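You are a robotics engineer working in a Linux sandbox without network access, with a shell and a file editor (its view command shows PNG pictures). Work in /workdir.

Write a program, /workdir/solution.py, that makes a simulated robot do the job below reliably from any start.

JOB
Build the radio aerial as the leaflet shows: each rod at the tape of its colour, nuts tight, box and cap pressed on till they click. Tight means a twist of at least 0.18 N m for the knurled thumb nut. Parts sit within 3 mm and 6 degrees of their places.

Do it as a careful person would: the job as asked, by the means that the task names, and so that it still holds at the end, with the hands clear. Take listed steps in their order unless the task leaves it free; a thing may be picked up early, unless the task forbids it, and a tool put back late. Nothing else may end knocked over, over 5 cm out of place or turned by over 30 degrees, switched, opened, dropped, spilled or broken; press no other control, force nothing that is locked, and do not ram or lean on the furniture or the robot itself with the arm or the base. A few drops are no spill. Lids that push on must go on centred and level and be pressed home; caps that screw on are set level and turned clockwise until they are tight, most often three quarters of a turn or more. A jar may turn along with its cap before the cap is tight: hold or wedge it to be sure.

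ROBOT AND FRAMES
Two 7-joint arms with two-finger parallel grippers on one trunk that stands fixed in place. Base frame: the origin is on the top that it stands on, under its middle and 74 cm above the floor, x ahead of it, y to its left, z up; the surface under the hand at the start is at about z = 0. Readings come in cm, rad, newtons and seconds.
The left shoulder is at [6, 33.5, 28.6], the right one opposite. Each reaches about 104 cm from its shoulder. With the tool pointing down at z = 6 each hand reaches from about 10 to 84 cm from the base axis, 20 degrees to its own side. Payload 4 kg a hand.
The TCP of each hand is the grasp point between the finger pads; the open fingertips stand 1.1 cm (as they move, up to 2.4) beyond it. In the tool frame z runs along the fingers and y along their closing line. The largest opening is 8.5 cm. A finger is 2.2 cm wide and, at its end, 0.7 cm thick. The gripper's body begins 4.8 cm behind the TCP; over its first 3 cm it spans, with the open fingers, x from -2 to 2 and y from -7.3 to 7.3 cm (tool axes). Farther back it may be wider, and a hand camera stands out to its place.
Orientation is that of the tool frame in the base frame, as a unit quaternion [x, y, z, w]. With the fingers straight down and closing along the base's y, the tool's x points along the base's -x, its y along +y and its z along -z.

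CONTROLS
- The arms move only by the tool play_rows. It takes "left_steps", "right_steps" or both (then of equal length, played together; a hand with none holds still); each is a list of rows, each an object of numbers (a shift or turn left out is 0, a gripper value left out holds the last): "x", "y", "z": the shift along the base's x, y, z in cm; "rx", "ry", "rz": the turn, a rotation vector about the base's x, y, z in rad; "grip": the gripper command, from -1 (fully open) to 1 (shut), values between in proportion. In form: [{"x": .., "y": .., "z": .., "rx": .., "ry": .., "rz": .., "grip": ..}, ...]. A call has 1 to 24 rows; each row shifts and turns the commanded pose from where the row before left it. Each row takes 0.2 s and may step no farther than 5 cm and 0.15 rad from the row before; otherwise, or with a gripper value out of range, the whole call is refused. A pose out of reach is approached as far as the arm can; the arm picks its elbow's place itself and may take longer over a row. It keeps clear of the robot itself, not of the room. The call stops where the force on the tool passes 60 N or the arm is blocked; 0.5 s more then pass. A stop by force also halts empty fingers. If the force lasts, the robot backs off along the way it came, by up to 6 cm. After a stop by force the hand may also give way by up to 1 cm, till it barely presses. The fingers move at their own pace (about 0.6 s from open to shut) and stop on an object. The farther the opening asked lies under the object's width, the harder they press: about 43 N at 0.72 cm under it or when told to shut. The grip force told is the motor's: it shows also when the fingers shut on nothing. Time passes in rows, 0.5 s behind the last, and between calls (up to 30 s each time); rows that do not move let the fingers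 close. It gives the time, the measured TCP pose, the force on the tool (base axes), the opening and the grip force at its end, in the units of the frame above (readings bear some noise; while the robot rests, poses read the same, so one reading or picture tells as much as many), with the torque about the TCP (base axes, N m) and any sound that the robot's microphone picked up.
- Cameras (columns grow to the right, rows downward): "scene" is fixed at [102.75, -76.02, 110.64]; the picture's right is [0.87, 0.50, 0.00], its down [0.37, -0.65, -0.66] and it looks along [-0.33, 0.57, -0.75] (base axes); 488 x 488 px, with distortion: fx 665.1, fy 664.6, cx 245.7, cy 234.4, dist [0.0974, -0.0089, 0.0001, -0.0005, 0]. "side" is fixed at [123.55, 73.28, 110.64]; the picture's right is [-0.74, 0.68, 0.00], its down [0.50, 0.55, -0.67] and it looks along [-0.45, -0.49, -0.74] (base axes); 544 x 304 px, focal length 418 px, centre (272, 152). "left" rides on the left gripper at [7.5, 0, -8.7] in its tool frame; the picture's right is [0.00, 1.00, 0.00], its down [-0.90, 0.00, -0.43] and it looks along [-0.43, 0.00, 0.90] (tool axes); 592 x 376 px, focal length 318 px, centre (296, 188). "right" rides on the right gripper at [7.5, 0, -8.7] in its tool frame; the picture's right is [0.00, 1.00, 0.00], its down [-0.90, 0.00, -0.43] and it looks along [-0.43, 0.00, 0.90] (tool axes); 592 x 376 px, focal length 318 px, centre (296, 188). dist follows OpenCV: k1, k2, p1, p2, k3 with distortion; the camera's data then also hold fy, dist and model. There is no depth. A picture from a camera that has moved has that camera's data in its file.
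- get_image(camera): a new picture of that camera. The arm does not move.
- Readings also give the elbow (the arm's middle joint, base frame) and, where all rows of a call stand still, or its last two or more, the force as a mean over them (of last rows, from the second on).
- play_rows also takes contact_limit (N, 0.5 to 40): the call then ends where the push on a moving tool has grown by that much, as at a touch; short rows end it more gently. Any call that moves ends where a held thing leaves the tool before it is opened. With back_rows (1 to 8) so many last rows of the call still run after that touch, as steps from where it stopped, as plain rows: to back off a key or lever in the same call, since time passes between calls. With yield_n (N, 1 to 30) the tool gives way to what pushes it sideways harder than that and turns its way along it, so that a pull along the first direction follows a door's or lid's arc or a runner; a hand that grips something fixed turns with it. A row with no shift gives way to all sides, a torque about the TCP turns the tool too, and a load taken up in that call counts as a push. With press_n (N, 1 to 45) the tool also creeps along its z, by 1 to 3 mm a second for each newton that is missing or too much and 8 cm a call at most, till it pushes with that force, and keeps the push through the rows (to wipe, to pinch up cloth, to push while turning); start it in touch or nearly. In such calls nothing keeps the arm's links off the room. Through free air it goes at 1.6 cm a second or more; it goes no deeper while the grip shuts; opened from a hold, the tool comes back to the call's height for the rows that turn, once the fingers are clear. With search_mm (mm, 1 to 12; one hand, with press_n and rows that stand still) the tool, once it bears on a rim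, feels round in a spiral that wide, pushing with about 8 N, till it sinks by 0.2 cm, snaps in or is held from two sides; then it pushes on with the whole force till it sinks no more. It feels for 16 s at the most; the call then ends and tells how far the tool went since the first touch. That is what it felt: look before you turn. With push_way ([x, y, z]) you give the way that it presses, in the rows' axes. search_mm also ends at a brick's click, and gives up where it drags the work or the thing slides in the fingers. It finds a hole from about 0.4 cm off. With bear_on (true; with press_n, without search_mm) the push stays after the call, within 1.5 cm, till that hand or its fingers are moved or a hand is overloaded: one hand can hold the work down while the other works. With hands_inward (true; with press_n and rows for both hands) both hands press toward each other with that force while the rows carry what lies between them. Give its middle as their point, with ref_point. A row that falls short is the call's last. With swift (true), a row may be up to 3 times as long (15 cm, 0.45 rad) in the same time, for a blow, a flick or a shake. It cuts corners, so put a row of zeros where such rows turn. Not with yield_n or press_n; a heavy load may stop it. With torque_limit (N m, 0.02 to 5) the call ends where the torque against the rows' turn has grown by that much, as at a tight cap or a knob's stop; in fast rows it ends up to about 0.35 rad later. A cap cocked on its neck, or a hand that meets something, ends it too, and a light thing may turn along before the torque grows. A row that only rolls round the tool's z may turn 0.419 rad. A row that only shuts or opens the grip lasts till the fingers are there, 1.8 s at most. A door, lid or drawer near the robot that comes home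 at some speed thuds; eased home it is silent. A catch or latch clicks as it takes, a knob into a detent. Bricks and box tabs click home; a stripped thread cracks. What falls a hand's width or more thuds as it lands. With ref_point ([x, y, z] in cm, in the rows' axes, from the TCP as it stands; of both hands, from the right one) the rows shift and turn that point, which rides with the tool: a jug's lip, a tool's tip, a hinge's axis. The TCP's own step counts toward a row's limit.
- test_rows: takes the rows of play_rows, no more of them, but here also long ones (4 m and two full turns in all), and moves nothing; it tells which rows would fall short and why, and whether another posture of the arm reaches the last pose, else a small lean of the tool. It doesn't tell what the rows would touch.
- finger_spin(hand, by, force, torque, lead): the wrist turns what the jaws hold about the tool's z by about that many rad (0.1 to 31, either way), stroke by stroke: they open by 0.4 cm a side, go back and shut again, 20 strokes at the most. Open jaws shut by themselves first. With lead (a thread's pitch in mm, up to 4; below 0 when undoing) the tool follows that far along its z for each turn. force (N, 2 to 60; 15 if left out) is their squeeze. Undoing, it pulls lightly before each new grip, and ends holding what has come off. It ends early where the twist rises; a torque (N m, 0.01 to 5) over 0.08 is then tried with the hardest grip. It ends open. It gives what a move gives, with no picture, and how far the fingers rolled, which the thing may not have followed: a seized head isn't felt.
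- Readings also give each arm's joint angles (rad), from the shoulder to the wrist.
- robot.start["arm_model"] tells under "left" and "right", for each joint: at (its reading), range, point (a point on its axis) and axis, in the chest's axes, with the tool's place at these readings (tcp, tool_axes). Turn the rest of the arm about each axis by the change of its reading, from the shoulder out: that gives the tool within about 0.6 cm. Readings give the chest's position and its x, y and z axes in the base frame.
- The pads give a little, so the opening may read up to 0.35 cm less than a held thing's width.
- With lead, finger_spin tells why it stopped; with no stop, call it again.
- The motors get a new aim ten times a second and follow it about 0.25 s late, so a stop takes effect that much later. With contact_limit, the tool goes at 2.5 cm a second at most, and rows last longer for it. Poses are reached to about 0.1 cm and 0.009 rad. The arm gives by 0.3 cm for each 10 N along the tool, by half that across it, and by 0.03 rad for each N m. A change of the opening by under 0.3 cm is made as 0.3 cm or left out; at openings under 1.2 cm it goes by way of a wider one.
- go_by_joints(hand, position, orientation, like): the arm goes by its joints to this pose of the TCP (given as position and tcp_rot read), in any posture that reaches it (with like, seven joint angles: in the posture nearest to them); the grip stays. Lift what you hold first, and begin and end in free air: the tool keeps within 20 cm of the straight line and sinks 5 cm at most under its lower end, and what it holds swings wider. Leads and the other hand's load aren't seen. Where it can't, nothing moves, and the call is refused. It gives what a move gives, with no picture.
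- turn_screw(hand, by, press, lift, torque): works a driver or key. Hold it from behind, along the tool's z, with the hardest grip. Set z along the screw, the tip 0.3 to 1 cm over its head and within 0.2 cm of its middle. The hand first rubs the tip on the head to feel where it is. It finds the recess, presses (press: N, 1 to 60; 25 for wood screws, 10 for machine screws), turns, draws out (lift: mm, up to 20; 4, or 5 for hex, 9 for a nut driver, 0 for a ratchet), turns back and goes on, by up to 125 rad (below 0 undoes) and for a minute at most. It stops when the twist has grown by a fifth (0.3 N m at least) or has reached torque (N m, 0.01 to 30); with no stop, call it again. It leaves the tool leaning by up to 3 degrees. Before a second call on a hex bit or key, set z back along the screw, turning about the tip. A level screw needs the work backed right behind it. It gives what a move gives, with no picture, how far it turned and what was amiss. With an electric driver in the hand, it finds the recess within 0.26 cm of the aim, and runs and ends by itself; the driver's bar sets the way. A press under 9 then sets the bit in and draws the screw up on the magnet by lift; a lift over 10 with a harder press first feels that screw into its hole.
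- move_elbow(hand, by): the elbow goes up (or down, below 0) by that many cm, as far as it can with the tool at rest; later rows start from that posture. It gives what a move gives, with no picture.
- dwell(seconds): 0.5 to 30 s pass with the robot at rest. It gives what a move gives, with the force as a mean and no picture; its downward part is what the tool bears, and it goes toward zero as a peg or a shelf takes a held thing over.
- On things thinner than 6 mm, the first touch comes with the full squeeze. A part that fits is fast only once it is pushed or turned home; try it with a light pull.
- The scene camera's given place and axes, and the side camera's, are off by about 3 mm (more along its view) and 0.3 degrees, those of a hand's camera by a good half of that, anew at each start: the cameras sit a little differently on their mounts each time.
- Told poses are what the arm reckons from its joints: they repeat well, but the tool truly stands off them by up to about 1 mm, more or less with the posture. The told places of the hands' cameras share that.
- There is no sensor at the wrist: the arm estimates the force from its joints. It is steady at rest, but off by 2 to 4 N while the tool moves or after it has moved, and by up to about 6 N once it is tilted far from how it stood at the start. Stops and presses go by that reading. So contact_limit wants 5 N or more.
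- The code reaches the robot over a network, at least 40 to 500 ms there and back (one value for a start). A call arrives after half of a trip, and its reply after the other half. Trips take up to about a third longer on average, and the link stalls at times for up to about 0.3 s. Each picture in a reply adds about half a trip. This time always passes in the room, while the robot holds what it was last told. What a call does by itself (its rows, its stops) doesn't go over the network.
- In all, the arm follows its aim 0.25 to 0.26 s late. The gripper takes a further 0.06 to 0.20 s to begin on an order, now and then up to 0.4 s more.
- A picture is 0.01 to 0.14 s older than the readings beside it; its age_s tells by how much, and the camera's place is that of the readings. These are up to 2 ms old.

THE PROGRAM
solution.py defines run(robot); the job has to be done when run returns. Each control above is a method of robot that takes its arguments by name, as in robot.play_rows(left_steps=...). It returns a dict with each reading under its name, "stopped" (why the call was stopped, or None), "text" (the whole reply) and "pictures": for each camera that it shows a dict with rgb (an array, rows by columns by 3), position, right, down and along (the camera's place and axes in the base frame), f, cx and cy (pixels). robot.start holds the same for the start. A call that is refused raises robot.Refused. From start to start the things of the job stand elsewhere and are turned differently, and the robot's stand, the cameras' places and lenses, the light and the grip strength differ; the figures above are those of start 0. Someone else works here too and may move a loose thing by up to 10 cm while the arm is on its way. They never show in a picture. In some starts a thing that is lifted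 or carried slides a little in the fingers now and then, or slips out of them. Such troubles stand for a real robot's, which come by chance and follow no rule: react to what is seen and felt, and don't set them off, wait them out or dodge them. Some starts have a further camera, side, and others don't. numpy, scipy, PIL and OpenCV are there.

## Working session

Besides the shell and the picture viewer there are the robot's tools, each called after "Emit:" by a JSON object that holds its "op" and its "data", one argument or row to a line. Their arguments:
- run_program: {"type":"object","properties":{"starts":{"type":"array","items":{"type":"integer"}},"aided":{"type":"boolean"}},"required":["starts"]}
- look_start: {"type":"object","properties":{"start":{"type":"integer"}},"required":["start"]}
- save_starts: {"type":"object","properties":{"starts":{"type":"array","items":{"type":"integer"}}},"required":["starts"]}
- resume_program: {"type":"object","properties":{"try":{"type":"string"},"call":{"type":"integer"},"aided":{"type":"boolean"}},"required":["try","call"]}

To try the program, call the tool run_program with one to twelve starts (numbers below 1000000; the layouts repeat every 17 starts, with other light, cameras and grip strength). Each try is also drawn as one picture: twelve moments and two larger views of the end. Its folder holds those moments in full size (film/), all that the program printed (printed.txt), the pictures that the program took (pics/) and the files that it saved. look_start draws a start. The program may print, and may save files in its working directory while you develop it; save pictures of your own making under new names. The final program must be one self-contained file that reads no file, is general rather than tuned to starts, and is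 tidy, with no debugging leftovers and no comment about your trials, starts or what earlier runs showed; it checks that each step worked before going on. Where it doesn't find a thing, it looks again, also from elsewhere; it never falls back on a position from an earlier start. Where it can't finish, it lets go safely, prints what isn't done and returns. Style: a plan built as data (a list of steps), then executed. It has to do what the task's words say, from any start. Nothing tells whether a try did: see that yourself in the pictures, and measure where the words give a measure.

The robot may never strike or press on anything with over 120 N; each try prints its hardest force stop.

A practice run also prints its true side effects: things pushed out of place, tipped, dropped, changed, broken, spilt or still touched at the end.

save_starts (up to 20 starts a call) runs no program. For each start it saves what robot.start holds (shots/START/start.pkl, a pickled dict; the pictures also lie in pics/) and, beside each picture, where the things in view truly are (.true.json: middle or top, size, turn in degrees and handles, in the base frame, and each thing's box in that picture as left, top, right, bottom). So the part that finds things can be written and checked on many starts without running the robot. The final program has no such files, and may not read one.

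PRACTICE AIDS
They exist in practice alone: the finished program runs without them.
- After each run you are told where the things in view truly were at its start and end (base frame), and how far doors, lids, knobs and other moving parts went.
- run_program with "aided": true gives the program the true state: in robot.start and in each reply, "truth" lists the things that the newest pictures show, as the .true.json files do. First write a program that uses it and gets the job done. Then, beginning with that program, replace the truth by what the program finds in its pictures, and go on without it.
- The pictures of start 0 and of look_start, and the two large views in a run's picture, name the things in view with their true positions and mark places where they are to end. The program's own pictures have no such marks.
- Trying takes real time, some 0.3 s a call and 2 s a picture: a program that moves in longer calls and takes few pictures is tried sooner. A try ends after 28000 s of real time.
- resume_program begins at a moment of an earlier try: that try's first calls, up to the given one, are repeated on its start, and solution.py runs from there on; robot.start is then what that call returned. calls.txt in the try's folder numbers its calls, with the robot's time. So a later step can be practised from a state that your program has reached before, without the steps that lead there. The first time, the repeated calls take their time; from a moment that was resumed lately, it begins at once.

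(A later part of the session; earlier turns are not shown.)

```bash
cd /workdir && cat src/10_geometry.py src/20_things.py src/30_fit.py
```

```text
"""Builds the radio aerial: saddles, rods, thumb nuts, feed box and weather cap.

Lengths are in cm and angles in rad. Poses are 4 x 4 matrices. The boom's frame lies on the
table under the boom's middle, with x along it towards the rod rack and z up.
"""
import copy
import heapq
import itertools
from collections import Counter
from dataclasses import dataclass
from functools import cached_property, lru_cache

import cv2
import numpy as np
from scipy.spatial.transform import Rotation

X, Y, Z = np.eye(3)


# ---------------------------------------------------------------- poses

def pose(rotation=None, place=(0, 0, 0)):
    T = np.eye(4)
    if rotation is not None:
        T[:3, :3] = rotation
    T[:3, 3] = place
    return T


def shift(x=0.0, y=0.0, z=0.0):
    return pose(place=(x, y, z))


def turn(vector):
    return pose(cv2.Rodrigues(np.asarray(vector, float))[0])


def inverse(T):
    return pose(T[:3, :3].T, -T[:3, :3].T @ T[:3, 3])


def apply(T, points):
    return np.asarray(points, float) @ T[:3, :3].T + T[:3, 3]


def rotvec(T):
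    return Rotation.from_matrix(T[:3, :3]).as_rotvec()


def norm(v):
    return np.sqrt(np.sum(np.square(v), axis=-1))


def angle(a, b):
    return float(np.arccos(np.clip(a @ b / (norm(a) * norm(b)), -1, 1)))


def tilt(T):
    return angle(T[:3, 2], Z)


def wrap(a):
    return (a + np.pi) % (2 * np.pi) - np.pi


def swing(a, b):
    """The shortest turn that takes direction a to direction b, as a rotation vector."""
    axis = np.cross(a, b)
    return axis / norm(axis) * angle(a, b) if norm(axis) > 1e-9 else np.zeros(3)


def at(T, place):
    return pose(T[:3, :3], place)


def levelled(T):
    return shift(*T[:2, 3]) @ turn(np.arctan2(T[1, 0], T[0, 0]) * Z)


# ---------------------------------------------------------------- shapes

def line(a, b, step=0.2):
    """Points along a straight edge, each with the bit of the edge that it stands for."""
    a, b = np.array(a, float), np.array(b, float)
    n = max(1, round(norm(b - a) / step))
    share = (np.arange(n)[:, None] + 0.5) / n
    return np.hstack([a + share * (b - a), np.tile((b - a) / n, (n, 1))])


def ring(centre, radius, axis=2, step=0.2):
    n = max(10, round(2 * np.pi * radius / step))
    a, b = np.eye(3)[(axis + 1) % 3], np.eye(3)[(axis + 2) % 3]
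    t = np.arange(n)[:, None] * 2 * np.pi / n
    return np.hstack([centre + radius * (np.cos(t) * a + np.sin(t) * b),
                      2 * np.pi * radius / n * (np.cos(t) * b - np.sin(t) * a)])


def belt(box, axis, level, step=0.2):
    """A line right round a box, at this level along one of its axes."""
    i, j = (axis + 1) % 3, (axis + 2) % 3
    corners = np.full((5, 3), float(level))
    corners[:, i] = np.take(box[i], [0, 1, 1, 0, 0])
    corners[:, j] = np.take(box[j], [0, 0, 1, 1, 0])
    return np.vstack([line(a, b, step) for a, b in zip(corners, corners[1:])])


def mirrored(box, axis):
    other = list(box)
    other[axis] = (-box[axis][1], -box[axis][0])
    return [box, tuple(other)]


class Shape:
    """A rigid thing made of boxes (three ranges) and drums (centre, axis, radius, half length).

    Marks are further lines that show in a picture, such as holes and the borders of tapes. Shiny
    drums mirror the room, so their edges are not looked for.
    """

    def __init__(self, boxes=(), drums=(), marks=(), shiny=(), step=0.2):
        ranges = np.array(boxes, float).reshape(-1, 3, 2)
        self.low, self.high = ranges[..., 0], ranges[..., 1]
        self.drums = [(np.array(c, float), a, r, h) for c, a, r, h in list(drums) + list(shiny)]
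        self.matt = self.drums[:len(drums)]
        self.step = step
        edges = [self._box_edges(ranges, step) if len(ranges) else np.zeros((0, 6))]
        for centre, axis, radius, half in self.matt:
            edges += [ring(centre + end * half * np.eye(3)[axis], radius, axis, step) for end in (-1, 1)]
        edges = np.vstack(edges + list(marks))
        self.edges = edges[self.distance(edges[:, :3]) > -0.02]
        self.pieces = [np.array(list(itertools.product(*np.linspace(low, high, 5).T))) for low, high in zip(self.low, self.high)]
        self.pieces += [np.vstack([ring(centre + level * np.eye(3)[axis], radius, axis, 2 * step)[:, :3]
                                   for level in np.linspace(-half, half, 2 + int(2 * half / max(radius, 0.7)))])
                        for centre, axis, radius, half in self.drums]
        self.points = np.vstack([self.edges[:, :3]] + self.pieces[len(self.low):])
        self.radius = norm(self.points).max()
        self.bounds = self.points.min(0), self.points.max(0)

    @cached_property
    def skin(self):
        """Points all over the surface."""
        spacing = max(0.5, 1.5 * self.step)
        lattices = [np.stack(np.meshgrid(*(np.linspace(a, b, 2 + int((b - a) / spacing)) for a, b in zip(low, high))), -1)
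                    for low, high in zip(self.low, self.high)]
        points = np.vstack([lattice.reshape(-1, 3) for lattice in lattices] + self.pieces[len(self.low):])
        return points[self.distance(points) > -0.02]

    def _box_edges(self, ranges, step):
        """The boxes' edges, without those that lie flush in a face of the whole."""
        kept = []
        for box, axis in itertools.product(ranges, range(3)):
            i, j = (axis + 1) % 3, (axis + 2) % 3
            for a, b in itertools.product(box[i], box[j]):
                ends = np.zeros((2, 3))
                ends[:, axis], ends[:, i], ends[:, j] = box[axis], a, b
                edge = line(*ends, step)
                filled = sum(self.distance(edge[:, :3] + 0.01 * (s * np.eye(3)[i] + t * np.eye(3)[j])) < 0
                             for s in (-1, 1) for t in (-1, 1))
                kept.append(edge[filled % 2 == 1])
        return np.vstack(kept)

    def distance(self, points):
        """The signed distance of each point from the surface."""
        best = np.full(len(points), np.inf)
        if len(self.low):
            d = np.maximum(self.low - points[:, None], points[:, None] - self.high)
            best = (norm(np.maximum(d, 0)) + np.minimum(d.max(-1), 0)).min(1)
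        for centre, axis, radius, half in self.drums:
            p = points - centre
            along, out = np.abs(p[:, axis]) - half, np.hypot(p[:, axis - 1], p[:, axis - 2]) - radius
            best = np.minimum(best, np.hypot(np.maximum(along, 0), np.maximum(out, 0))
                              + np.minimum(np.maximum(along, out), 0))
        return best

    def hides(self, points, eye, shrink=0.015):
        """Which points are hidden from the eye by this shape, made smaller by shrink."""
        ray = eye - points
        ray[np.abs(ray) < 1e-9] = 1e-9
        hidden = np.zeros(len(points), bool)
        if len(self.low):
            a = (self.low + shrink - points[:, None]) / ray[:, None]
            b = (self.high - shrink - points[:, None]) / ray[:, None]
            hidden = (np.maximum(np.minimum(a, b).max(-1), 0) < np.minimum(np.maximum(a, b).min(-1), 1)).any(1)
        for centre, axis, radius, half in self.drums:
            p, flat = points - centre, [axis - 1, axis - 2]
            a, b = (shrink - half - p[:, axis]) / ray[:, axis], (half - shrink - p[:, axis]) / ray[:, axis]
            square = np.sum(ray[:, flat] ** 2, 1)
            middle = -np.sum(p[:, flat] * ray[:, flat], 1) / square
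            width = np.sqrt(np.maximum(middle ** 2 - (np.sum(p[:, flat] ** 2, 1) - (radius - shrink) ** 2) / square, 0))
            hidden |= (np.maximum(np.maximum(np.minimum(a, b), middle - width), 0)
                       < np.minimum(np.minimum(np.maximum(a, b), middle + width), 1))
        return hidden

    def outline(self, eye):
        """The edges that are seen from the eye, with the flanks of the drums."""
        edges = [self.edges]
        for centre, axis, radius, half in self.matt:
            along = np.eye(3)[axis]
            out = (eye - centre) * (1 - along)
            far = norm(out)
            if far > 1.5 * radius:
                cos = radius / far
                for side in (-1, 1):
                    p = centre + radius / far * (cos * out + side * np.sqrt(1 - cos ** 2) * np.cross(along, out))
                    edges.append(line(p - half * along, p + half * along, self.step))
        edges = np.vstack(edges)
        return edges[~self.hides(edges[:, :3], eye)]


# ---------------------------------------------------------------- the things of the job

BOARD_TOP, BOOM_TOP, STUD_TOP = 0.9, 4.5, 8.1
BOARD_HALF = np.array([43.0, 16.0])
STUDS = (-17.0, -7.0, 5.0, 17.0)
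TAPES = (-14.8, -9.2, 2.8, 14.8)
PIN = -1.0
NOTCHES, NOTCH_HEIGHT = (25.4, 30.2, 35.0, 39.8), 2.57      # of the rod rack
TUBE = 0.9


def make_boom():
    bar = ((-20, 20), (-0.975, 0.975), (2.55, BOOM_TOP - 0.05))
    studs = [((u, 0, 6.2), 2, 0.29, 1.8) for u in STUDS]
    tapes = [belt(bar, 0, u + side * 0.66) for u in TAPES for side in (-1, 1)]
    return Shape([bar], studs + [((PIN, 0, 4.78), 2, 0.49, 0.34)], tapes)


def make_cradle():
    blocks = [((u - 1.1, u + 1.1), v, (BOARD_TOP, 4.08)) for u in (-12, 11) for v in ((-3, -1.1), (1.1, 3))]
    return Shape(blocks + mirrored(((20.15, 21.25), (-1.95, 1.95), (BOARD_TOP, 3.65)), 0), step=0.4)


def make_leaflet():
    """In the frame of its printed face, which leans back from the middle of its lower edge."""
    return Shape([((-21, 21), (0, 0.3), (0, 29.7))], step=0.7)


def make_saddle():
    plate = ((-1.295, 1.295), (-1.79, 1.79), (-0.29, 0.47))
    legs = mirrored((plate[0], (1.07, 1.79), (-1.08, -0.29)), 1)
    walls = mirrored(((0.78, 1.295), plate[1], (0.47, 1.08)), 0)
    return Shape([plate] + legs + walls, marks=[ring((0, 0, z), 0.36, step=0.1) for z in plate[2]])


def make_rod(length):
    block = ((-0.68, 0.68), (-1.97, 1.97), (-0.54, 0.54))
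    tips = [((0, end * (length / 2 - 1.56), 0), 1, 0.53, 1.47) for end in (-1, 1)]
    holes = [ring((0, 0, z), 0.345, step=0.1) for z in block[2]]
    return Shape([block], tips, holes, shiny=[((0, 0, 0), 1, TUBE / 2, length / 2 - 0.3)])


def make_nut():
    holes = [ring((0, 0, z), 0.295, step=0.1) for z in (-0.7, 0.68)]
    return Shape(drums=[((0, 0, 0.22), 2, 1.31, 0.38)], marks=holes + [ring((0, 0, -0.7), 0.62)],
                 shiny=[((0, 0, -0.2), 2, 1.15, 0.15), ((0, 0, -0.5), 2, 0.62, 0.2)])


def make_box():
    body = ((-1.98, 1.98), (-1.77, 1.77), (-1.73, 1.05))
    rails = mirrored((body[0], (1.07, 1.77), (-2.49, -1.73)), 1)
    marks = [belt(body, 2, -1.73), belt(body, 2, -0.76), ring((0, 0, 2.5), 0.6)]
    return Shape([body] + rails, [((0, 0, 1.72), 2, 0.74, 0.67)], marks)


def make_cap():
    return Shape(drums=[((0, 0, 0), 2, 1.165, 0.91)], marks=[ring((0, 0, -0.91), 0.78)])


def fingertip(opening):
    """How far the fingertips stand beyond the TCP."""
    return float(np.sqrt(5.75 ** 2 - (opening / 2 - 0.55) ** 2)) - 3.3


def make_pads(opening):
    """The lines of the finger pads that the hand's own camera sees."""
    w, t = opening / 2, fingertip(opening)
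    lines = [((1.075, 0.157, -3.6), (1.075, 0.157, -0.6)), ((1.075, 0.675, -3.6), (1.075, 0.675, -0.6)),
             ((1.075, 0.2, -3.711), (1.075, 0.6, -3.711)), ((0.92, 0.15, -0.062), (0.92, 0.6, -0.062)),
             ((-1.128, 0.012, -3.4), (-1.128, 0.012, -0.6))]
    return Shape(marks=[line(*(np.array(ends) + (0, w, t)) * (1, side, 1), 0.08) for ends in lines for side in (-1, 1)])


@lru_cache(maxsize=None)
def make_hand(opening, whole=True):
    """The fingers and their links; if whole, also the camera and the wrist."""
    w, t = opening / 2, fingertip(opening)
    knuckles = max(6.2, w + 3.1)
    boxes = (mirrored(((-1.1, 1.1), (w, w + 0.72), (t - 3.8, t)), 1)
             + mirrored(((-0.7, 0.7), (w + 0.7, w + 1.4), (t - 3.8, t - 1.0)), 1)
             + mirrored(((-1.9, 1.9), (w + 0.1, w + 1.6), (t - 7.0, t - 3.8)), 1)
             + mirrored(((-1.4, 1.4), (w + 0.1, w + 3.1), (t - 7.0, t - 4.5)), 1)
             + [((-2, 2), (-knuckles, knuckles), (-9.5, t - 6.8))])
    if not whole:
        return Shape(boxes, step=5)
    boxes += [((5.5, 10.5), (-2, 2), (-12, -7.2)), ((-5.5, 9), (-5, 5), (-18, -11.5))]
    return Shape(boxes, shiny=[((0, 0, -21), 2, 4.7, 14.6)], step=0.5)


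MOUNT = pose(np.array([[0, -0.9027, -0.4303], [1, 0, 0], [0, -0.4303, 0.9027]]), (7.5, 0, -8.7))
LEAFLET_LEAN = turn(-0.468 * X)
BOOM, CRADLE, LEAFLET = make_boom(), make_cradle(), make_leaflet()
BOARD = Shape([((-BOARD_HALF[0], BOARD_HALF[0]), (-BOARD_HALF[1], BOARD_HALF[1]), (-0.1, BOARD_TOP))], step=1)
RACK = Shape(mirrored(((23.3, 41.9), (6.5, 7.5), (BOARD_TOP, 2.9)), 1), step=0.5)
POSTS = Shape(shiny=[((x, y, 18), 2, 6.5, 18) for x, y in ((0, 0), (6, 33.5), (6, -33.5))], step=0.8)
LEAFLET_STAND = Shape([((-21, 21), (0, 19.3), (0, 0.3)), ((-16, 16), (9, 19.3), (0, 17))], step=1)


@dataclass(eq=False)
class Kind:
    name: str
    shape: Shape
    size: tuple             # overall, along its own axes
    colour: str
    closing: tuple          # the axes along which the fingers may close on it
    hold: float             # how far above its middle it is held
    depths: tuple           # how far the fingertips may reach past that point
    proof: tuple            # the least that a picture must bear out: of its edges, of its colour, and of both
    count: int = 1
    round: bool = False

    def twins(self, count=12):
        """The turns that leave it looking the same."""
        if self.round:
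            return [turn(a * Z) for a in np.arange(count) * 2 * np.pi / count]
        twins = [np.eye(4), turn(np.pi * Z)]
        return twins + [T @ turn(np.pi * Y) for T in twins] if self.name == "rod" else twins


@dataclass(eq=False)
class Part:
    kind: Kind
    pose: np.ndarray
    seen_from: float = np.inf       # the distance of the nearest look at it
    failures: int = 0

    @property
    def place(self):
        return self.pose[:3, 3]

    @property
    def solid(self):
        return self.kind.shape, self.pose

    def distance_to(self, point):
        return self.kind.shape.distance(apply(inverse(self.pose), [point]))[0]


SADDLE = Kind("saddle", make_saddle(), (2.6, 3.6, 2.2), "dark", (0, 1), 0.1, (0.55, 0.1), (0.45, 0.4, 0.92), count=4)
NUT = Kind("nut", make_nut(), (2.7, 2.7, 1.4), "gold", (0,), 0.2, (0.5, 0.25, 0.0), (0.47, 0.38, 0.95), count=4, round=True)
BOX = Kind("box", make_box(), (4.0, 3.6, 5.0), "grey", (1, 0), -0.3, (0.7, 0.2), (0.48, 0.25, 0.88))
CAP = Kind("cap", make_cap(), (2.4, 2.4, 1.9), "orange", (0,), 0.0, (0.4, 0.1), (0.55, 0.5, 1.05), round=True)
RODS = {colour: Kind("rod", make_rod(length), (1.4, length, 1.1), colour, (0,), 0.0, (0.15, -0.05), (0.42, 0, 0))
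        for colour, length in (("red", 31.4), ("yellow", 29.4), ("green", 27.4), ("blue", 26.0))}


# ---------------------------------------------------------------- pictures

CHANCE = 0.3     # how well an edge that isn't there is borne out by a cluttered picture


def disc(radius):
    return cv2.getStructuringElement(cv2.MORPH_ELLIPSE, (2 * int(radius) + 1,) * 2)


def sample(image, uv, border=cv2.BORDER_CONSTANT):
    flat = uv.reshape(len(uv), -1, 2).astype(np.float32)
    return cv2.remap(image, flat, None, cv2.INTER_LINEAR, borderMode=border).reshape(uv.shape[:-1] + image.shape[2:])


def ramp(value, zero, one):
    return np.clip((value - zero) / (one - zero), 0, 1)


def grid(xs, ys, z=0.0):
    return np.stack(np.broadcast_arrays(*np.meshgrid(xs, ys), z), -1)


class View:
    """A picture with its camera. The blinds are (shape, pose) pairs that may hide things."""

    def __init__(self, picture, correction=np.eye(4), blinds=()):
        self.rgb = np.asarray(picture["rgb"])[..., :3].astype(np.float32)
        axes = np.column_stack([picture["right"], picture["down"], picture["along"]])
        self.pose = correction @ pose(Rotation.from_matrix(axes).as_matrix(), picture["position"])
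        self.eye = self.pose[:3, 3]
        self.focal = np.array([picture["f"], picture.get("fy") or picture["f"]], float)
        self.centre = np.array([picture["cx"], picture["cy"]], float) - 0.5
        self.lens = np.array(picture["dist"], float) if picture.get("dist") is not None else np.zeros(5)
        self.size = np.array(self.rgb.shape[1::-1])
        self.blinds = list(blinds)
        self._edge_maps = {}

    def moved(self, T, blinds):
        """The same camera at another pose, to tell what it would show from there."""
        other = copy.copy(self)
        other.pose, other.eye, other.blinds = T, T[:3, 3], blinds
        return other

    def project(self, points):
        p = apply(inverse(self.pose), points)
        xy = p[..., :2] / np.maximum(p[..., 2:], 1e-3)
        if self.lens.any():
            k1, k2, p1, p2, k3 = self.lens[:5]
            x, y = xy[..., :1], xy[..., 1:]
            r = np.minimum(x * x + y * y, 1.5)
            xy = xy * (1 + r * (k1 + r * (k2 + r * k3))) + np.concatenate(
                [2 * p1 * x * y + p2 * (r + 2 * x * x), p1 * (r + 2 * y * y) + 2 * p2 * x * y], -1)
        return xy * self.focal + self.centre

    def at_height(self, pixel, z):
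        """Where the ray through a pixel meets this height."""
        xy = ((np.array(pixel, float) - self.centre) / self.focal).reshape(1, 1, 2)
        ray = self.pose[:3, :3] @ np.append(cv2.undistortPoints(xy, np.eye(3), self.lens), 1)
        return self.eye + ray * (z - self.eye[2]) / min(ray[2], -1e-3)

    def shows(self, points, blinds=(), margin=4):
        uv = self.project(points)
        seen = ((uv > margin) & (uv < self.size - 1 - margin)).all(-1)
        for shape, T in self.blinds + list(blinds):
            if seen.any():
                back = inverse(T)
                seen[seen] = ~shape.hides(apply(back, points[seen]), apply(back, self.eye), shrink=-0.04)
        return seen

    def cover(self, things, grow=0):
        """The pixels that these (shape, pose) pairs take up."""
        mask = np.zeros(self.rgb.shape[:2], np.uint8)
        for shape, T in things:
            for piece in shape.pieces:
                points = apply(T, piece)
                points = points[(points - self.eye) @ self.pose[:3, 2] > 1]
                if len(points) > 2:
                    cv2.fillConvexPoly(mask, cv2.convexHull(np.round(self.project(points) * 4).astype(np.int32)), 1, shift=2)
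        return cv2.dilate(mask, disc(grow)) > 0

    def scale(self, point):
        """Pixels to a cm at this point."""
        return self.focal[0] / max((point - self.eye) @ self.pose[:3, 2], 1)

    def colours(self, uv):
        return sample(self.rgb, uv, cv2.BORDER_REPLICATE)

    def trace(self, edges, T, shifts=0):
        """A shape's edges in the picture: pixels, normals and lengths."""
        uv = self.project(apply(T, edges[:, :3]) + shifts)
        along = (self.project(apply(T, edges[:, :3] + 0.1 * edges[:, 3:]) + shifts) - uv) * 10
        length = np.maximum(norm(along), 1e-6)
        return uv, along[..., ::-1] * (-1, 1) / length[..., None], length

    def edge_maps(self, slack):
        """For each of eight directions, how clearly an edge runs that way within slack pixels."""
        if slack not in self._edge_maps:
            smooth = cv2.GaussianBlur(self.rgb, (0, 0), 0.7 + 0.1 * slack)
            gx, gy = (cv2.Sobel(smooth, -1, *order, scale=0.125) for order in ((1, 0), (0, 1)))
            xx, xy, yy = (np.sum(a * b, -1) for a, b in ((gx, gx), (gx, gy), (gy, gy)))
            slope = np.sqrt(xx + yy) + 1e-6
            clear = (1 - np.exp(-(slope / (smooth.sum(-1) + 90) / 0.022) ** 2)) * (slope / cv2.dilate(slope, disc(1))) ** 4
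            way = 0.5 * np.arctan2(2 * xy, xx - yy)
            maps = [cv2.GaussianBlur(cv2.dilate(clear * np.cos(way - k * np.pi / 8) ** 10, disc(slack)), (0, 0), 0.7 * slack)
                    for k in range(8)]
            self._edge_maps[slack] = np.pad(maps, ((0, 0), (1, 1), (1, 1)), constant_values=CHANCE)
        return self._edge_maps[slack]

    def support(self, uv, normal, length, slack):
        """By how many pixels of these edges the picture does better than chance."""
        way = np.round(np.arctan2(normal[..., 1], normal[..., 0]) * 8 / np.pi).astype(int) % 8
        pixel = np.clip(np.round(uv) + 1, 0, self.size + 1).astype(int)
        return np.sum((self.edge_maps(slack)[way, pixel[..., 1], pixel[..., 0]] - CHANCE) * length, -1)

    def edges_of(self, shape, T, blinds=()):
        edges = shape.outline(apply(inverse(T), self.eye))
        return edges[self.shows(apply(T, edges[:, :3]), blinds)]

    def snap(self, uv, normal, reach):
        """How far along each normal the likeliest edge lies, and how clear it is (0 to 1)."""
        steps = np.arange(-reach - 2, reach + 2.1, 0.5)
        grid = (uv[:, None, None] + steps[:, None, None] * normal[:, None, None]
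                + np.array([-2, -1, 0, 1, 2])[:, None] * (normal[:, ::-1] * (1, -1))[:, None, None])
        profile = self.colours(grid).mean(2)
        slope = norm(profile[:, 4:] + profile[:, 3:-1] - profile[:, 1:-3] - profile[:, :-4])
        contrast = slope / (profile[:, 2:-2].sum(-1) + 90)
        before, here, after = slope[:, :-2], slope[:, 1:-1], slope[:, 2:]
        place = steps[3:-3] + 0.25 * (before - after) / np.minimum(before - 2 * here + after, -1e-6)
        clear = np.where((here > before) & (here >= after), 1 - np.exp(-(contrast[:, 1:-1] / 0.09) ** 2), 0)
        best = np.argmax(clear * np.sqrt(here) * np.exp(-2 * (steps[3:-3] / reach) ** 2), 1)[:, None]
        clear = np.take_along_axis(clear, best, 1)[:, 0]
        return np.where(clear > 0, np.take_along_axis(place, best, 1)[:, 0], 0), clear


def counted_once(uv, normal, length):
    """The lengths of edges in a picture, shared out where several lie on top of each other."""
    uv, normal = uv.astype(np.float32), normal.astype(np.float32)
    across, along = (np.subtract(np.sum(uv * way, 1)[:, None], way @ uv.T) for way in (normal, normal[:, ::-1] * np.float32([1, -1])))
    width = max(float(length.max()), 3)
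    near = np.exp(-0.5 * np.minimum(np.square(along / width) + np.square(across / 1.5), 40)) * np.square(np.square(normal @ normal.T))
    return length / np.maximum(near @ length / (2.5 * width), 1)


@dataclass
class Fit:
    pose: np.ndarray
    share: float        # of the edges in sight, the share that the picture bears out
    length: float       # of the edges in sight, in pixels
    odds: float = 1.0   # how likely such a pose is in itself


def fit(shape, T, views, spread, blinds=(), reaches=(5, 4, 3, 2, 2), prior=None, axes=None):
    """Moves a shape until its edges lie on those in the pictures.

    The spread tells how far it may be from the prior pose: three shifts, then three turns, along
    the given axes (the prior's own if left out).
    """
    prior = T if prior is None else prior
    axes = (prior if axes is None else axes)[:3, :3]
    pull = np.diag(1 / np.square(spread))
    for reach in reaches:
        slopes, misses, weights, traces = [], [], [], []
        for view in views:
            edges = view.edges_of(shape, T, blinds)
            if len(edges):
                uv, normal, length = view.trace(edges, T)
                miss, clear = view.snap(uv, normal, reach)
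                points = apply(T, edges[:, :3])
                slope = np.column_stack([np.sum((view.project(points + 0.01 * a) - uv) * normal, 1) * 100
                                         for a in np.eye(3)])
                slopes.append(np.hstack([slope @ axes, np.cross(points - T[:3, 3], slope) @ axes]))
                misses.append(miss), weights.append(clear), traces.append((uv, normal, length))
        if not slopes:
            return Fit(T, 0.0, 0.0)
        J, miss, clear, length = map(np.concatenate, (slopes, misses, weights, [trace[2] for trace in traces]))
        off = np.concatenate([(T[:3, 3] - prior[:3, 3]) @ axes, rotvec(T @ inverse(prior)) @ axes])
        step = np.zeros(6)
        for width in np.geomspace(reach, max(0.2 * reach, 0.5), 6):
            weight = clear * np.minimum(length, 4) / 4 / (1 + ((miss - J @ step) / width) ** 2) ** 2 / width ** 2
            step = np.linalg.solve(J.T * weight @ J + pull, J.T * weight @ miss - pull @ off)
        T = at(turn(axes @ step[3:]) @ T, T[:3, 3] + axes @ step[:3])
    length = np.concatenate([counted_once(*trace) for trace in traces])
    return Fit(T, np.average(clear * np.exp(-0.5 * ((miss - J @ step) / 0.7) ** 2), weights=length), length.sum())
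```

```bash
cd /workdir && cat src/40_find.py src/45_parts.py
```

```text
# ---------------------------------------------------------------- finding the board and the leaflet

TINTS = {"red": (0.9, -0.45, -0.45), "yellow": (0.55, 0.25, -0.8), "green": (-0.45, 0.8, -0.35), "blue": (-0.6, -0.15, 0.8)}


def tint(rgb):
    """A colour without its brightness."""
    return (rgb - rgb.mean(-1, keepdims=True)) / (rgb.mean(-1, keepdims=True) + 20)


def tape_tints(boom, views):
    """The colour of each tape against the bare metal beside it, from the view that shows it best."""
    found = np.zeros((len(TAPES), 3))
    for view, (i, u) in itertools.product(views, enumerate(TAPES)):
        points = apply(boom, grid([u - 1.3, u, u + 1.3], [-0.4, 0, 0.4], BOOM_TOP))
        if view.shows(points.reshape(-1, 3)).all():
            before, tape, after = tint(view.colours(view.project(points)).mean(0))
            found[i] = max(found[i], tape - (before + after) / 2, key=norm)
    return found


def tape_colours(boom, views):
    """The tapes' colours in their order along the boom, or None if they don't show clearly."""
    found = tape_tints(boom, views)
    likeness = lambda names: [found[i] @ TINTS[name] for i, name in enumerate(names)]
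    names = max(itertools.permutations(TINTS), key=lambda names: sum(likeness(names)))
    return names if min(likeness(names)) > 0.12 else None


def find_board(views):
    """The boom's frame, from the board's outline, darker and bluer than the table, and from the boom on it."""
    rim = belt(np.column_stack([BOARD.low[0], BOARD.high[0]]), 2, BOARD_TOP, 4)
    out = np.cross(rim[:, 3:], Z) / norm(rim[:, 3:])[:, None]
    found = shift(50, 0)
    for step, steps, yaws in ((2, 20, np.arange(0, np.pi, 0.07)), (0.7, 4, np.arange(-4, 5) * 0.02), (0.25, 4, np.arange(-3, 4) * 0.007)):
        span = np.arange(-steps, steps + 1) * step
        shifts, guesses = grid(span, span).reshape(-1, 1, 3), []
        for yaw in yaws:
            T, score = found @ turn(yaw * Z), 0
            for view in views:
                inner, outer = (sample(view.rgb, view.project(apply(T, rim[:, :3] + side * (step + 0.3) * out) + shifts))
                                for side in (-1, 1))
                score = score + (ramp(outer.sum(-1) / (inner.sum(-1) + 1), 1.1, 1.5) * inner.any(-1)
                                 * ramp((tint(inner) - tint(outer)) @ (-0.5, -0.5, 1), 0, 0.1)).sum(-1)
            guesses.append((score.max(), at(T, T[:3, 3] + shifts[score.argmax(), 0])))
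        score, found = max(guesses, key=lambda guess: guess[0])
    if score < 0.25 * len(rim):
        return None
    ways = [refit_boom(found @ turn(a * Z), views) for a in (0, np.pi)]
    return max(ways, key=lambda way: norm(tape_tints(way.pose, views)).sum()).pose


def refit_boom(T, views, blinds=()):
    """The boom near a pose that may be a tape's width off."""
    fits = [fit(BOOM, T @ shift(x, y), views, (1, 1, 0.03, 0.001, 0.001, 0.02), blinds, (5, 4, 3, 2))
            for x in np.linspace(-1.6, 1.6, 9) for y in (-0.3, 0.3)]
    return max(fits, key=lambda f: f.share)


def find_leaflet(boom, views):
    """The leaflet's foot: it stands between the board and the robot, its face towards the board."""
    shifts = grid(np.arange(-24, 28, 1.5), np.arange(14, 34, 1.0)).reshape(-1, 3) @ boom[:3, :3].T
    edges = belt(np.column_stack([LEAFLET.low[0], LEAFLET.high[0]]), 1, 0, 1.5)
    guesses = []
    for yaw in np.arange(-0.44, 0.45, 0.04):
        T = boom @ turn(yaw * Z) @ LEAFLET_LEAN
        score = sum(view.support(*view.trace(edges, T, shifts[:, None]), 3) / view.focal[0] * view.eye[2] for view in views)
        guesses.append((score.max(), at(T, T[:3, 3] + shifts[score.argmax()])))
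    guesses.sort(key=lambda guess: -guess[0])
    fits = [fit(LEAFLET, T, views, (2, 2, 0.05, 0.003, 0.003, 0.05), axes=boom, reaches=(6, 5, 4, 3)) for _, T in guesses[:5]]
    return max(fits, key=lambda f: f.length * (f.share - 0.15)).pose @ inverse(LEAFLET_LEAN)


# ---------------------------------------------------------------- finding the parts

def ground(boom, points, inset=0.0):
    """The height of what lies under these points: the board or the table."""
    return boom[2, 3] + BOARD_TOP * (np.abs(apply(inverse(boom), points)[..., :2]) < BOARD_HALF - inset).all(-1)


def set_down(kind, T, boom):
    """The pose raised or lowered till the part touches the ground. The board's very rim isn't known well enough to count."""
    points = apply(T, kind.shape.points)
    return shift(z=np.max(ground(boom, points, 0.45) - points[:, 2])) @ T


def grounded(kind, T, boom, eye):
    """The pose moved along the line of sight till the part touches the ground."""
    sight = T[:3, 3] - eye
    return at(T, T[:3, 3] + sight * (set_down(kind, T, boom)[2, 3] - T[2, 3]) / min(sight[2], -1))


def board_edge(boom, place):
    """How far a place lies outside the board (below 0: inside), and the way out over the nearest edge."""
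    local = apply(inverse(boom), place)[:2]
    outside = np.abs(local) - BOARD_HALF
    axis = int(np.argmax(outside))
    return outside[axis], boom[:3, axis] * np.sign(local[axis])


def blur(image, sigma):
    small = max(1, int(sigma / 3))
    size = image.shape[1::-1]
    image = cv2.resize(image.astype(np.float32), None, fx=1 / small, fy=1 / small, interpolation=cv2.INTER_AREA)
    return cv2.resize(cv2.GaussianBlur(image, (0, 0), sigma / small), size, interpolation=cv2.INTER_LINEAR)


def hull(mask):
    filled = np.zeros(mask.shape, np.uint8)
    if mask.any():
        cv2.fillConvexPoly(filled, cv2.convexHull(cv2.findNonZero(mask)), 1)
    return filled > 0


class Colours:
    """How much each pixel stands out from the board or the table as dark, grey, gold or orange."""

    def __init__(self, view, boom, known):
        columns, rows = ((np.arange(n) - c) / f for n, c, f in zip(view.size, view.centre, view.focal))
        camera = inverse(boom) @ view.pose
        rays = (grid(columns, rows, 1) @ camera[:3, :3].T).astype(np.float32)
        reach = (0.5 - camera[2, 3]) / np.minimum(rays[..., 2], -1e-3)
        x, y = (camera[i, 3] + reach * rays[..., i] for i in (0, 1))
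        outside = np.maximum(np.abs(x) - BOARD_HALF[0], np.abs(y) - BOARD_HALF[1])
        self.free = ~view.cover(known + view.blinds, 2)
        self.open = self.free & (y > -BOARD_HALF[1] - 4) & (reach < 80) & (outside < np.where(x > 12, 8, 28))
        self.scale = view.focal[0] / (camera[2, 3] + 2)
        light = np.log(cv2.GaussianBlur(view.rgb, (0, 0), 0.8) + 12)
        warmth = light[..., 0] - light[..., 2]
        hue = (light[..., 1] - light[..., 2]) / np.maximum(warmth, 0.1)
        dark, grey, warm = np.ones((3,) + x.shape, np.float32)
        table = (outside > 0.8) & ((light @ (-0.5, 1, -0.5) > 0.01) | (light.min(-1) > 5.5))
        top, floor = outside < 0, 0
        for zone, mine, dim in ((outside < -0.6, outside < 0.8, 0.05), (table, outside > -0.6, 0.45)):
            change = light - self.background(light, zone & self.open)
            brighter, warmer, pinker = change.mean(-1), change[..., 0] - change[..., 2], blur(change @ (0.5, -1, 0.5), 1.2)
            plain = zone & self.open & (norm(change) < 0.25) & (light.mean(-1) > floor)
            floor = np.median(light[plain][::7].mean(-1)) if plain.any() else 0
            top |= plain
            darker = ramp(brighter, -dim, -dim - 0.2) * (0.2 + 0.8 * ramp(pinker, 0.01, 0.03))     # a shadow keeps its hue
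            paler = ramp(pinker, 0.02, 0.07) * ramp(brighter, -0.7, -0.45) if zone is table else ramp(brighter + warmer, 0.1, 0.35)
            for found, value in ((dark, darker), (grey, paler), (warm, ramp(warmth, 0.35, 0.6) * ramp(warmer, 0.15, 0.45))):
                found[mine] = np.minimum(found, value)[mine]
        self.open &= hull(cv2.morphologyEx(top.astype(np.uint8), cv2.MORPH_OPEN, disc(7)))
        dark, grey = dark * (1 - warm), grey * ramp(warmth, 0.8, 0.6)
        self.maps = {"dark": np.maximum(dark, 0.7 * grey), "grey": np.maximum(grey, 0.5 * dark),     # both shine or lie in shade
                     "gold": warm * ramp(hue, 0.55, 0.7), "orange": warm * ramp(hue, 0.8, 0.6)}

    def background(self, light, zone):
        if zone.sum() < 200:
            return light
        back = np.median(light[zone][::7], axis=0)
        for sigma, tolerance in ((8, 0.9), (4, 0.45), (2.5, 0.3)):
            change = light - back
            weight = zone * np.exp(-(np.square(norm(change)) + np.square(change @ (2.5, -5, 2.5))) / tolerance ** 2)
            back = ((blur(light * weight[..., None], sigma * self.scale) + 0.01 * back)
                    / (blur(weight, sigma * self.scale)[..., None] + 0.01))
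        return back

    def spots(self, kind, taken):
        """Pixels where a patch of this kind's colour and size stands by itself, the clearest first."""
        patch, size = self.maps[kind.colour] * self.open * ~taken, np.mean(kind.size) * self.scale
        score = blur(patch, 0.25 * size) - 1.1 * blur(patch, 0.9 * size)
        rows, columns = np.nonzero((score > 0.25) & (score >= cv2.dilate(score, np.ones((int(size),) * 2))))
        return sorted(zip(score[rows, columns], zip(columns, rows)), reverse=True)

    def fill(self, kind, mask):
        """How much of a part's patch has its colour."""
        inside = mask & self.open
        return float(self.maps[kind.colour][inside].sum() / max(inside.sum(), 0.5 * mask.sum(), 1))


def rests(kind):
    """The ways that a part can lie flat, upright first."""
    yaws = np.arange(0, 2 * np.pi, np.pi / 10)
    if kind.round:
        return [np.eye(4), turn(np.pi * X)] + [turn(a * Z) @ turn(np.pi / 2 * X) for a in yaws]
    level = [turn(a * Z) @ T for T in (np.eye(4), turn(np.pi * X))[:1 if kind is BOX else 2] for a in yaws[:10]]
    tilts = (np.pi / 2, 2.2) if kind is BOX else (np.pi / 2,)       # the box may also lean on its socket
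    return level + [turn(a * Z) @ turn(b * axis) for axis in (X, Y) for b in tilts for a in yaws]


def flattened(kind, T):
    """The nearest way of lying flat."""
    up = T[2, :3]
    if kind.round and abs(up[2]) < 0.7:
        face = up * (1, 1, 0)
    else:
        axis = 2 if kind.round else np.argmax(np.abs(up))
        face = np.eye(3)[axis] * np.sign(up[axis])
    return at(turn(swing(T[:3, :3] @ face, Z)) @ T, T[:3, 3])


def merit(found):
    return found.length * (found.share - CHANCE) * found.odds


def rank(found):
    """Of two poses that fit about equally well, the upright one is the likelier."""
    return merit(found) * (1.15 if tilt(found.pose) < 0.7 else 1 if tilt(found.pose) < 2.4 else 0.85)


def fit_part(kind, T, views, boom, blinds, reaches=(3, 3, 2, 2)):
    """A loose part's pose; it is taken to lie flat on the ground unless the pictures clearly speak against it."""
    free = fit(kind.shape, T, views, (1, 1, 0.2, 0.12, 0.12, 0.3), blinds, reaches, axes=np.eye(4))
    level = flattened(kind, free.pose)
    flat = fit(kind.shape, grounded(kind, level, boom, views[0].eye), views, (1, 1, 0.02, 0.003, 0.003, 0.3),
               blinds, (3, 2, 2), axes=np.eye(4))
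    on_edge = -0.6 < board_edge(boom, free.pose[:3, 3])[0] < kind.shape.radius
    lean, dropped = norm(rotvec(level @ inverse(free.pose))), grounded(kind, free.pose, boom, views[0].eye)
    near_ground = abs(dropped[2, 3] - free.pose[2, 3]) < 0.7
    if merit(flat) > merit(free) * (0.6 if lean < 0.1 and near_ground else 0.97 if on_edge else 0.85):
        return flat
    return Fit(dropped, free.share, free.length) if near_ground else Fit(free.pose, free.share, free.length, 0.6)


def around(T, far, angle):
    """Poses close by, from which a fit may find a better match."""
    return ([shift(*(side * far * way)) @ T for way in (X, Y) for side in (-1, 1)]
            + [at(turn(side * angle * way) @ T, T[:3, 3]) for way in (X, Y, Z) for side in (-1, 1)])


def search_part(kind, view, pixel, boom, blinds, leaning=False):
    """Tries the ways that a part can lie near this pixel, and gives the one that fits best."""
    middle = view.at_height(pixel, boom[2, 3] + 2)
    scale = view.scale(middle)
    slack = 1 if scale < 10 else 2
    span = np.arange(-6, 7) * max(1.5, 0.075 * kind.shape.radius * scale)
    offsets = grid(span, span)[..., :2].reshape(-1, 1, 2)
    outside, way_out = board_edge(boom, middle)
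    leans = [np.eye(4)]
    if leaning:
        leans += [turn(0.45 * np.array([np.cos(a), np.sin(a), 0])) for a in np.arange(6) * np.pi / 3]
    elif -1.5 < outside < kind.shape.radius + 0.5:
        leans += [turn(0.38 * np.cross(Z, way_out))]
    guesses = []
    for lean, rest in itertools.product(leans, rests(kind)):
        T = set_down(kind, at(lean @ rest, middle), boom)
        T = at(T, view.at_height(pixel, T[2, 3]))
        uv, normal, length = view.trace(kind.shape.outline(apply(inverse(T), view.eye)), T)
        score = view.support(uv + offsets, normal, counted_once(uv, normal, length), slack)
        guesses.append((score.max(), at(T, view.at_height(pixel + offsets[score.argmax(), 0], T[2, 3]))))
    guesses.sort(key=lambda guess: -guess[0])
    upright = [T for _, T in guesses if tilt(T) < 0.7][:4]
    others = [T for _, T in guesses if tilt(T) >= 0.7][:5]
    fits = [fit_part(kind, T, [view], boom, blinds) for T in upright + others]
    if scale > 10:
        for start in sorted(fits, key=rank)[-2:]:
            fits += [fit_part(kind, T, [view], boom, blinds) for T in around(start.pose, 0.3, 0.15)]
    return max(fits, key=rank)


def level_along(direction, place):
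    """A rod's pose without any roll."""
    along = direction / norm(direction)
    across = np.cross(along, Z) / norm(np.cross(along, Z))
    return pose(np.column_stack([across, along, np.cross(across, along)]), place)


def tips(kind, T):
    return apply(T, [(0, end * kind.size[1] / 2, 0) for end in (-1, 1)])


def in_notch(T, boom):
    """A rod's pose sunk into the rack's notch that it lies along, or None if there is none."""
    local = inverse(boom) @ T
    if abs(local[1, 1]) > 0.997 and np.abs(local[0, 3] - NOTCHES).min() < 0.5 and norm(local[1:3, 3] - (0, NOTCH_HEIGHT)) < 1.2:
        return at(turn(swing(T[:3, 1], T[:3, 1] * (1, 1, 0))) @ T, (*T[:2, 3], NOTCH_HEIGHT))
    return None


def fit_rod(kind, T, view, boom, blinds, loose=1.0):
    """A rod's pose near a guess. Its height shows only with both tips in view, and its roll only at the block."""
    spread = loose * np.array((0.5, 0.5, 0.3, 0.02, 0.2, 0.03))
    racked = in_notch(T, boom)
    if racked is not None or not view.shows(tips(kind, T)).all():
        T, spread[2:4] = T if racked is None else racked, (0.003, 0.0005)
    fits = [fit(kind.shape, T @ turn(roll * Y), [view], spread, blinds, axes=level_along(T[:3, 1], T[:3, 3]))
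            for roll in (0, -0.3, 0.3, -0.7, 0.7, -1.1, 1.1, np.pi / 2)]
    found = max(fits, key=merit)
    return found if found.pose[2, 2] > 0 else Fit(found.pose @ turn(np.pi * Y), found.share, found.length)


def tube_between(view, a, b, hidden):
    """Whether a bright, colourless streak runs from one pixel to the other."""
    across = (b - a)[::-1] * (1, -1) / norm(b - a) * view.scale(view.at_height((a + b) / 2, 2.5))
    shares = np.concatenate([np.linspace(0.1, 0.38, 10), np.linspace(0.62, 0.9, 10)])[:, None, None]
    uv = a + shares * (b - a) + np.array([-0.95, -0.3, -0.15, 0, 0.15, 0.3, 0.95])[:, None] * across
    rgb, shown = view.colours(uv) + 12, sample(hidden.astype(np.uint8), uv)[:, 3] == 0
    streak = (rgb[:, 1:-1].mean(-1).max(1) > 1.15 * rgb[:, [0, -1]].mean((1, 2))) & (norm(tint(rgb[:, 1:-1].mean(1))) < 0.2)
    return streak[shown].sum() > 0.65 * max(shown.sum(), 12)


def search_rod(kind, view, hidden, boom, blinds):
    """Looks for the rod's two coloured tips, first for vivid and then for paler ones, and fits it between them."""
    tints = tint(cv2.GaussianBlur(view.rgb, (0, 0), 1))
    likeness = tints @ (TINTS[kind.colour] / norm(TINTS[kind.colour]))
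    fits = []
    for least in (0.33, 0.23, 0.16):
        patch = (likeness > least) & (likeness > 0.85 * norm(tints)) & ~hidden
        _, _, stats, centres = cv2.connectedComponentsWithStats(patch.astype(np.uint8))
        patches = [centre for centre, area in zip(centres[1:], stats[1:, cv2.CC_STAT_AREA])
                   if 0.8 < area / view.scale(view.at_height(centre, 2.5)) ** 2 < 7]
        for pair in itertools.combinations(patches, 2):
            apart = norm(view.at_height(pair[0], 0) - view.at_height(pair[1], 0))
            height = view.eye[2] * (1 - (kind.size[1] - 3.1) / apart)
            if -0.5 < height < 9 and tube_between(view, *pair, hidden):
                for slope in (0, -2, 2, -4, 4):
                    a, b = (view.at_height(tip, max(height + end * slope, 0.5)) for tip, end in zip(pair, (-1, 1)))
                    fits.append(fit_rod(kind, level_along(b - a, (a + b) / 2), view, boom, blinds, 2))
                    if fits[-1].share > 0.7:
                        return fits[-1]
    return max(fits, key=merit, default=None)
```

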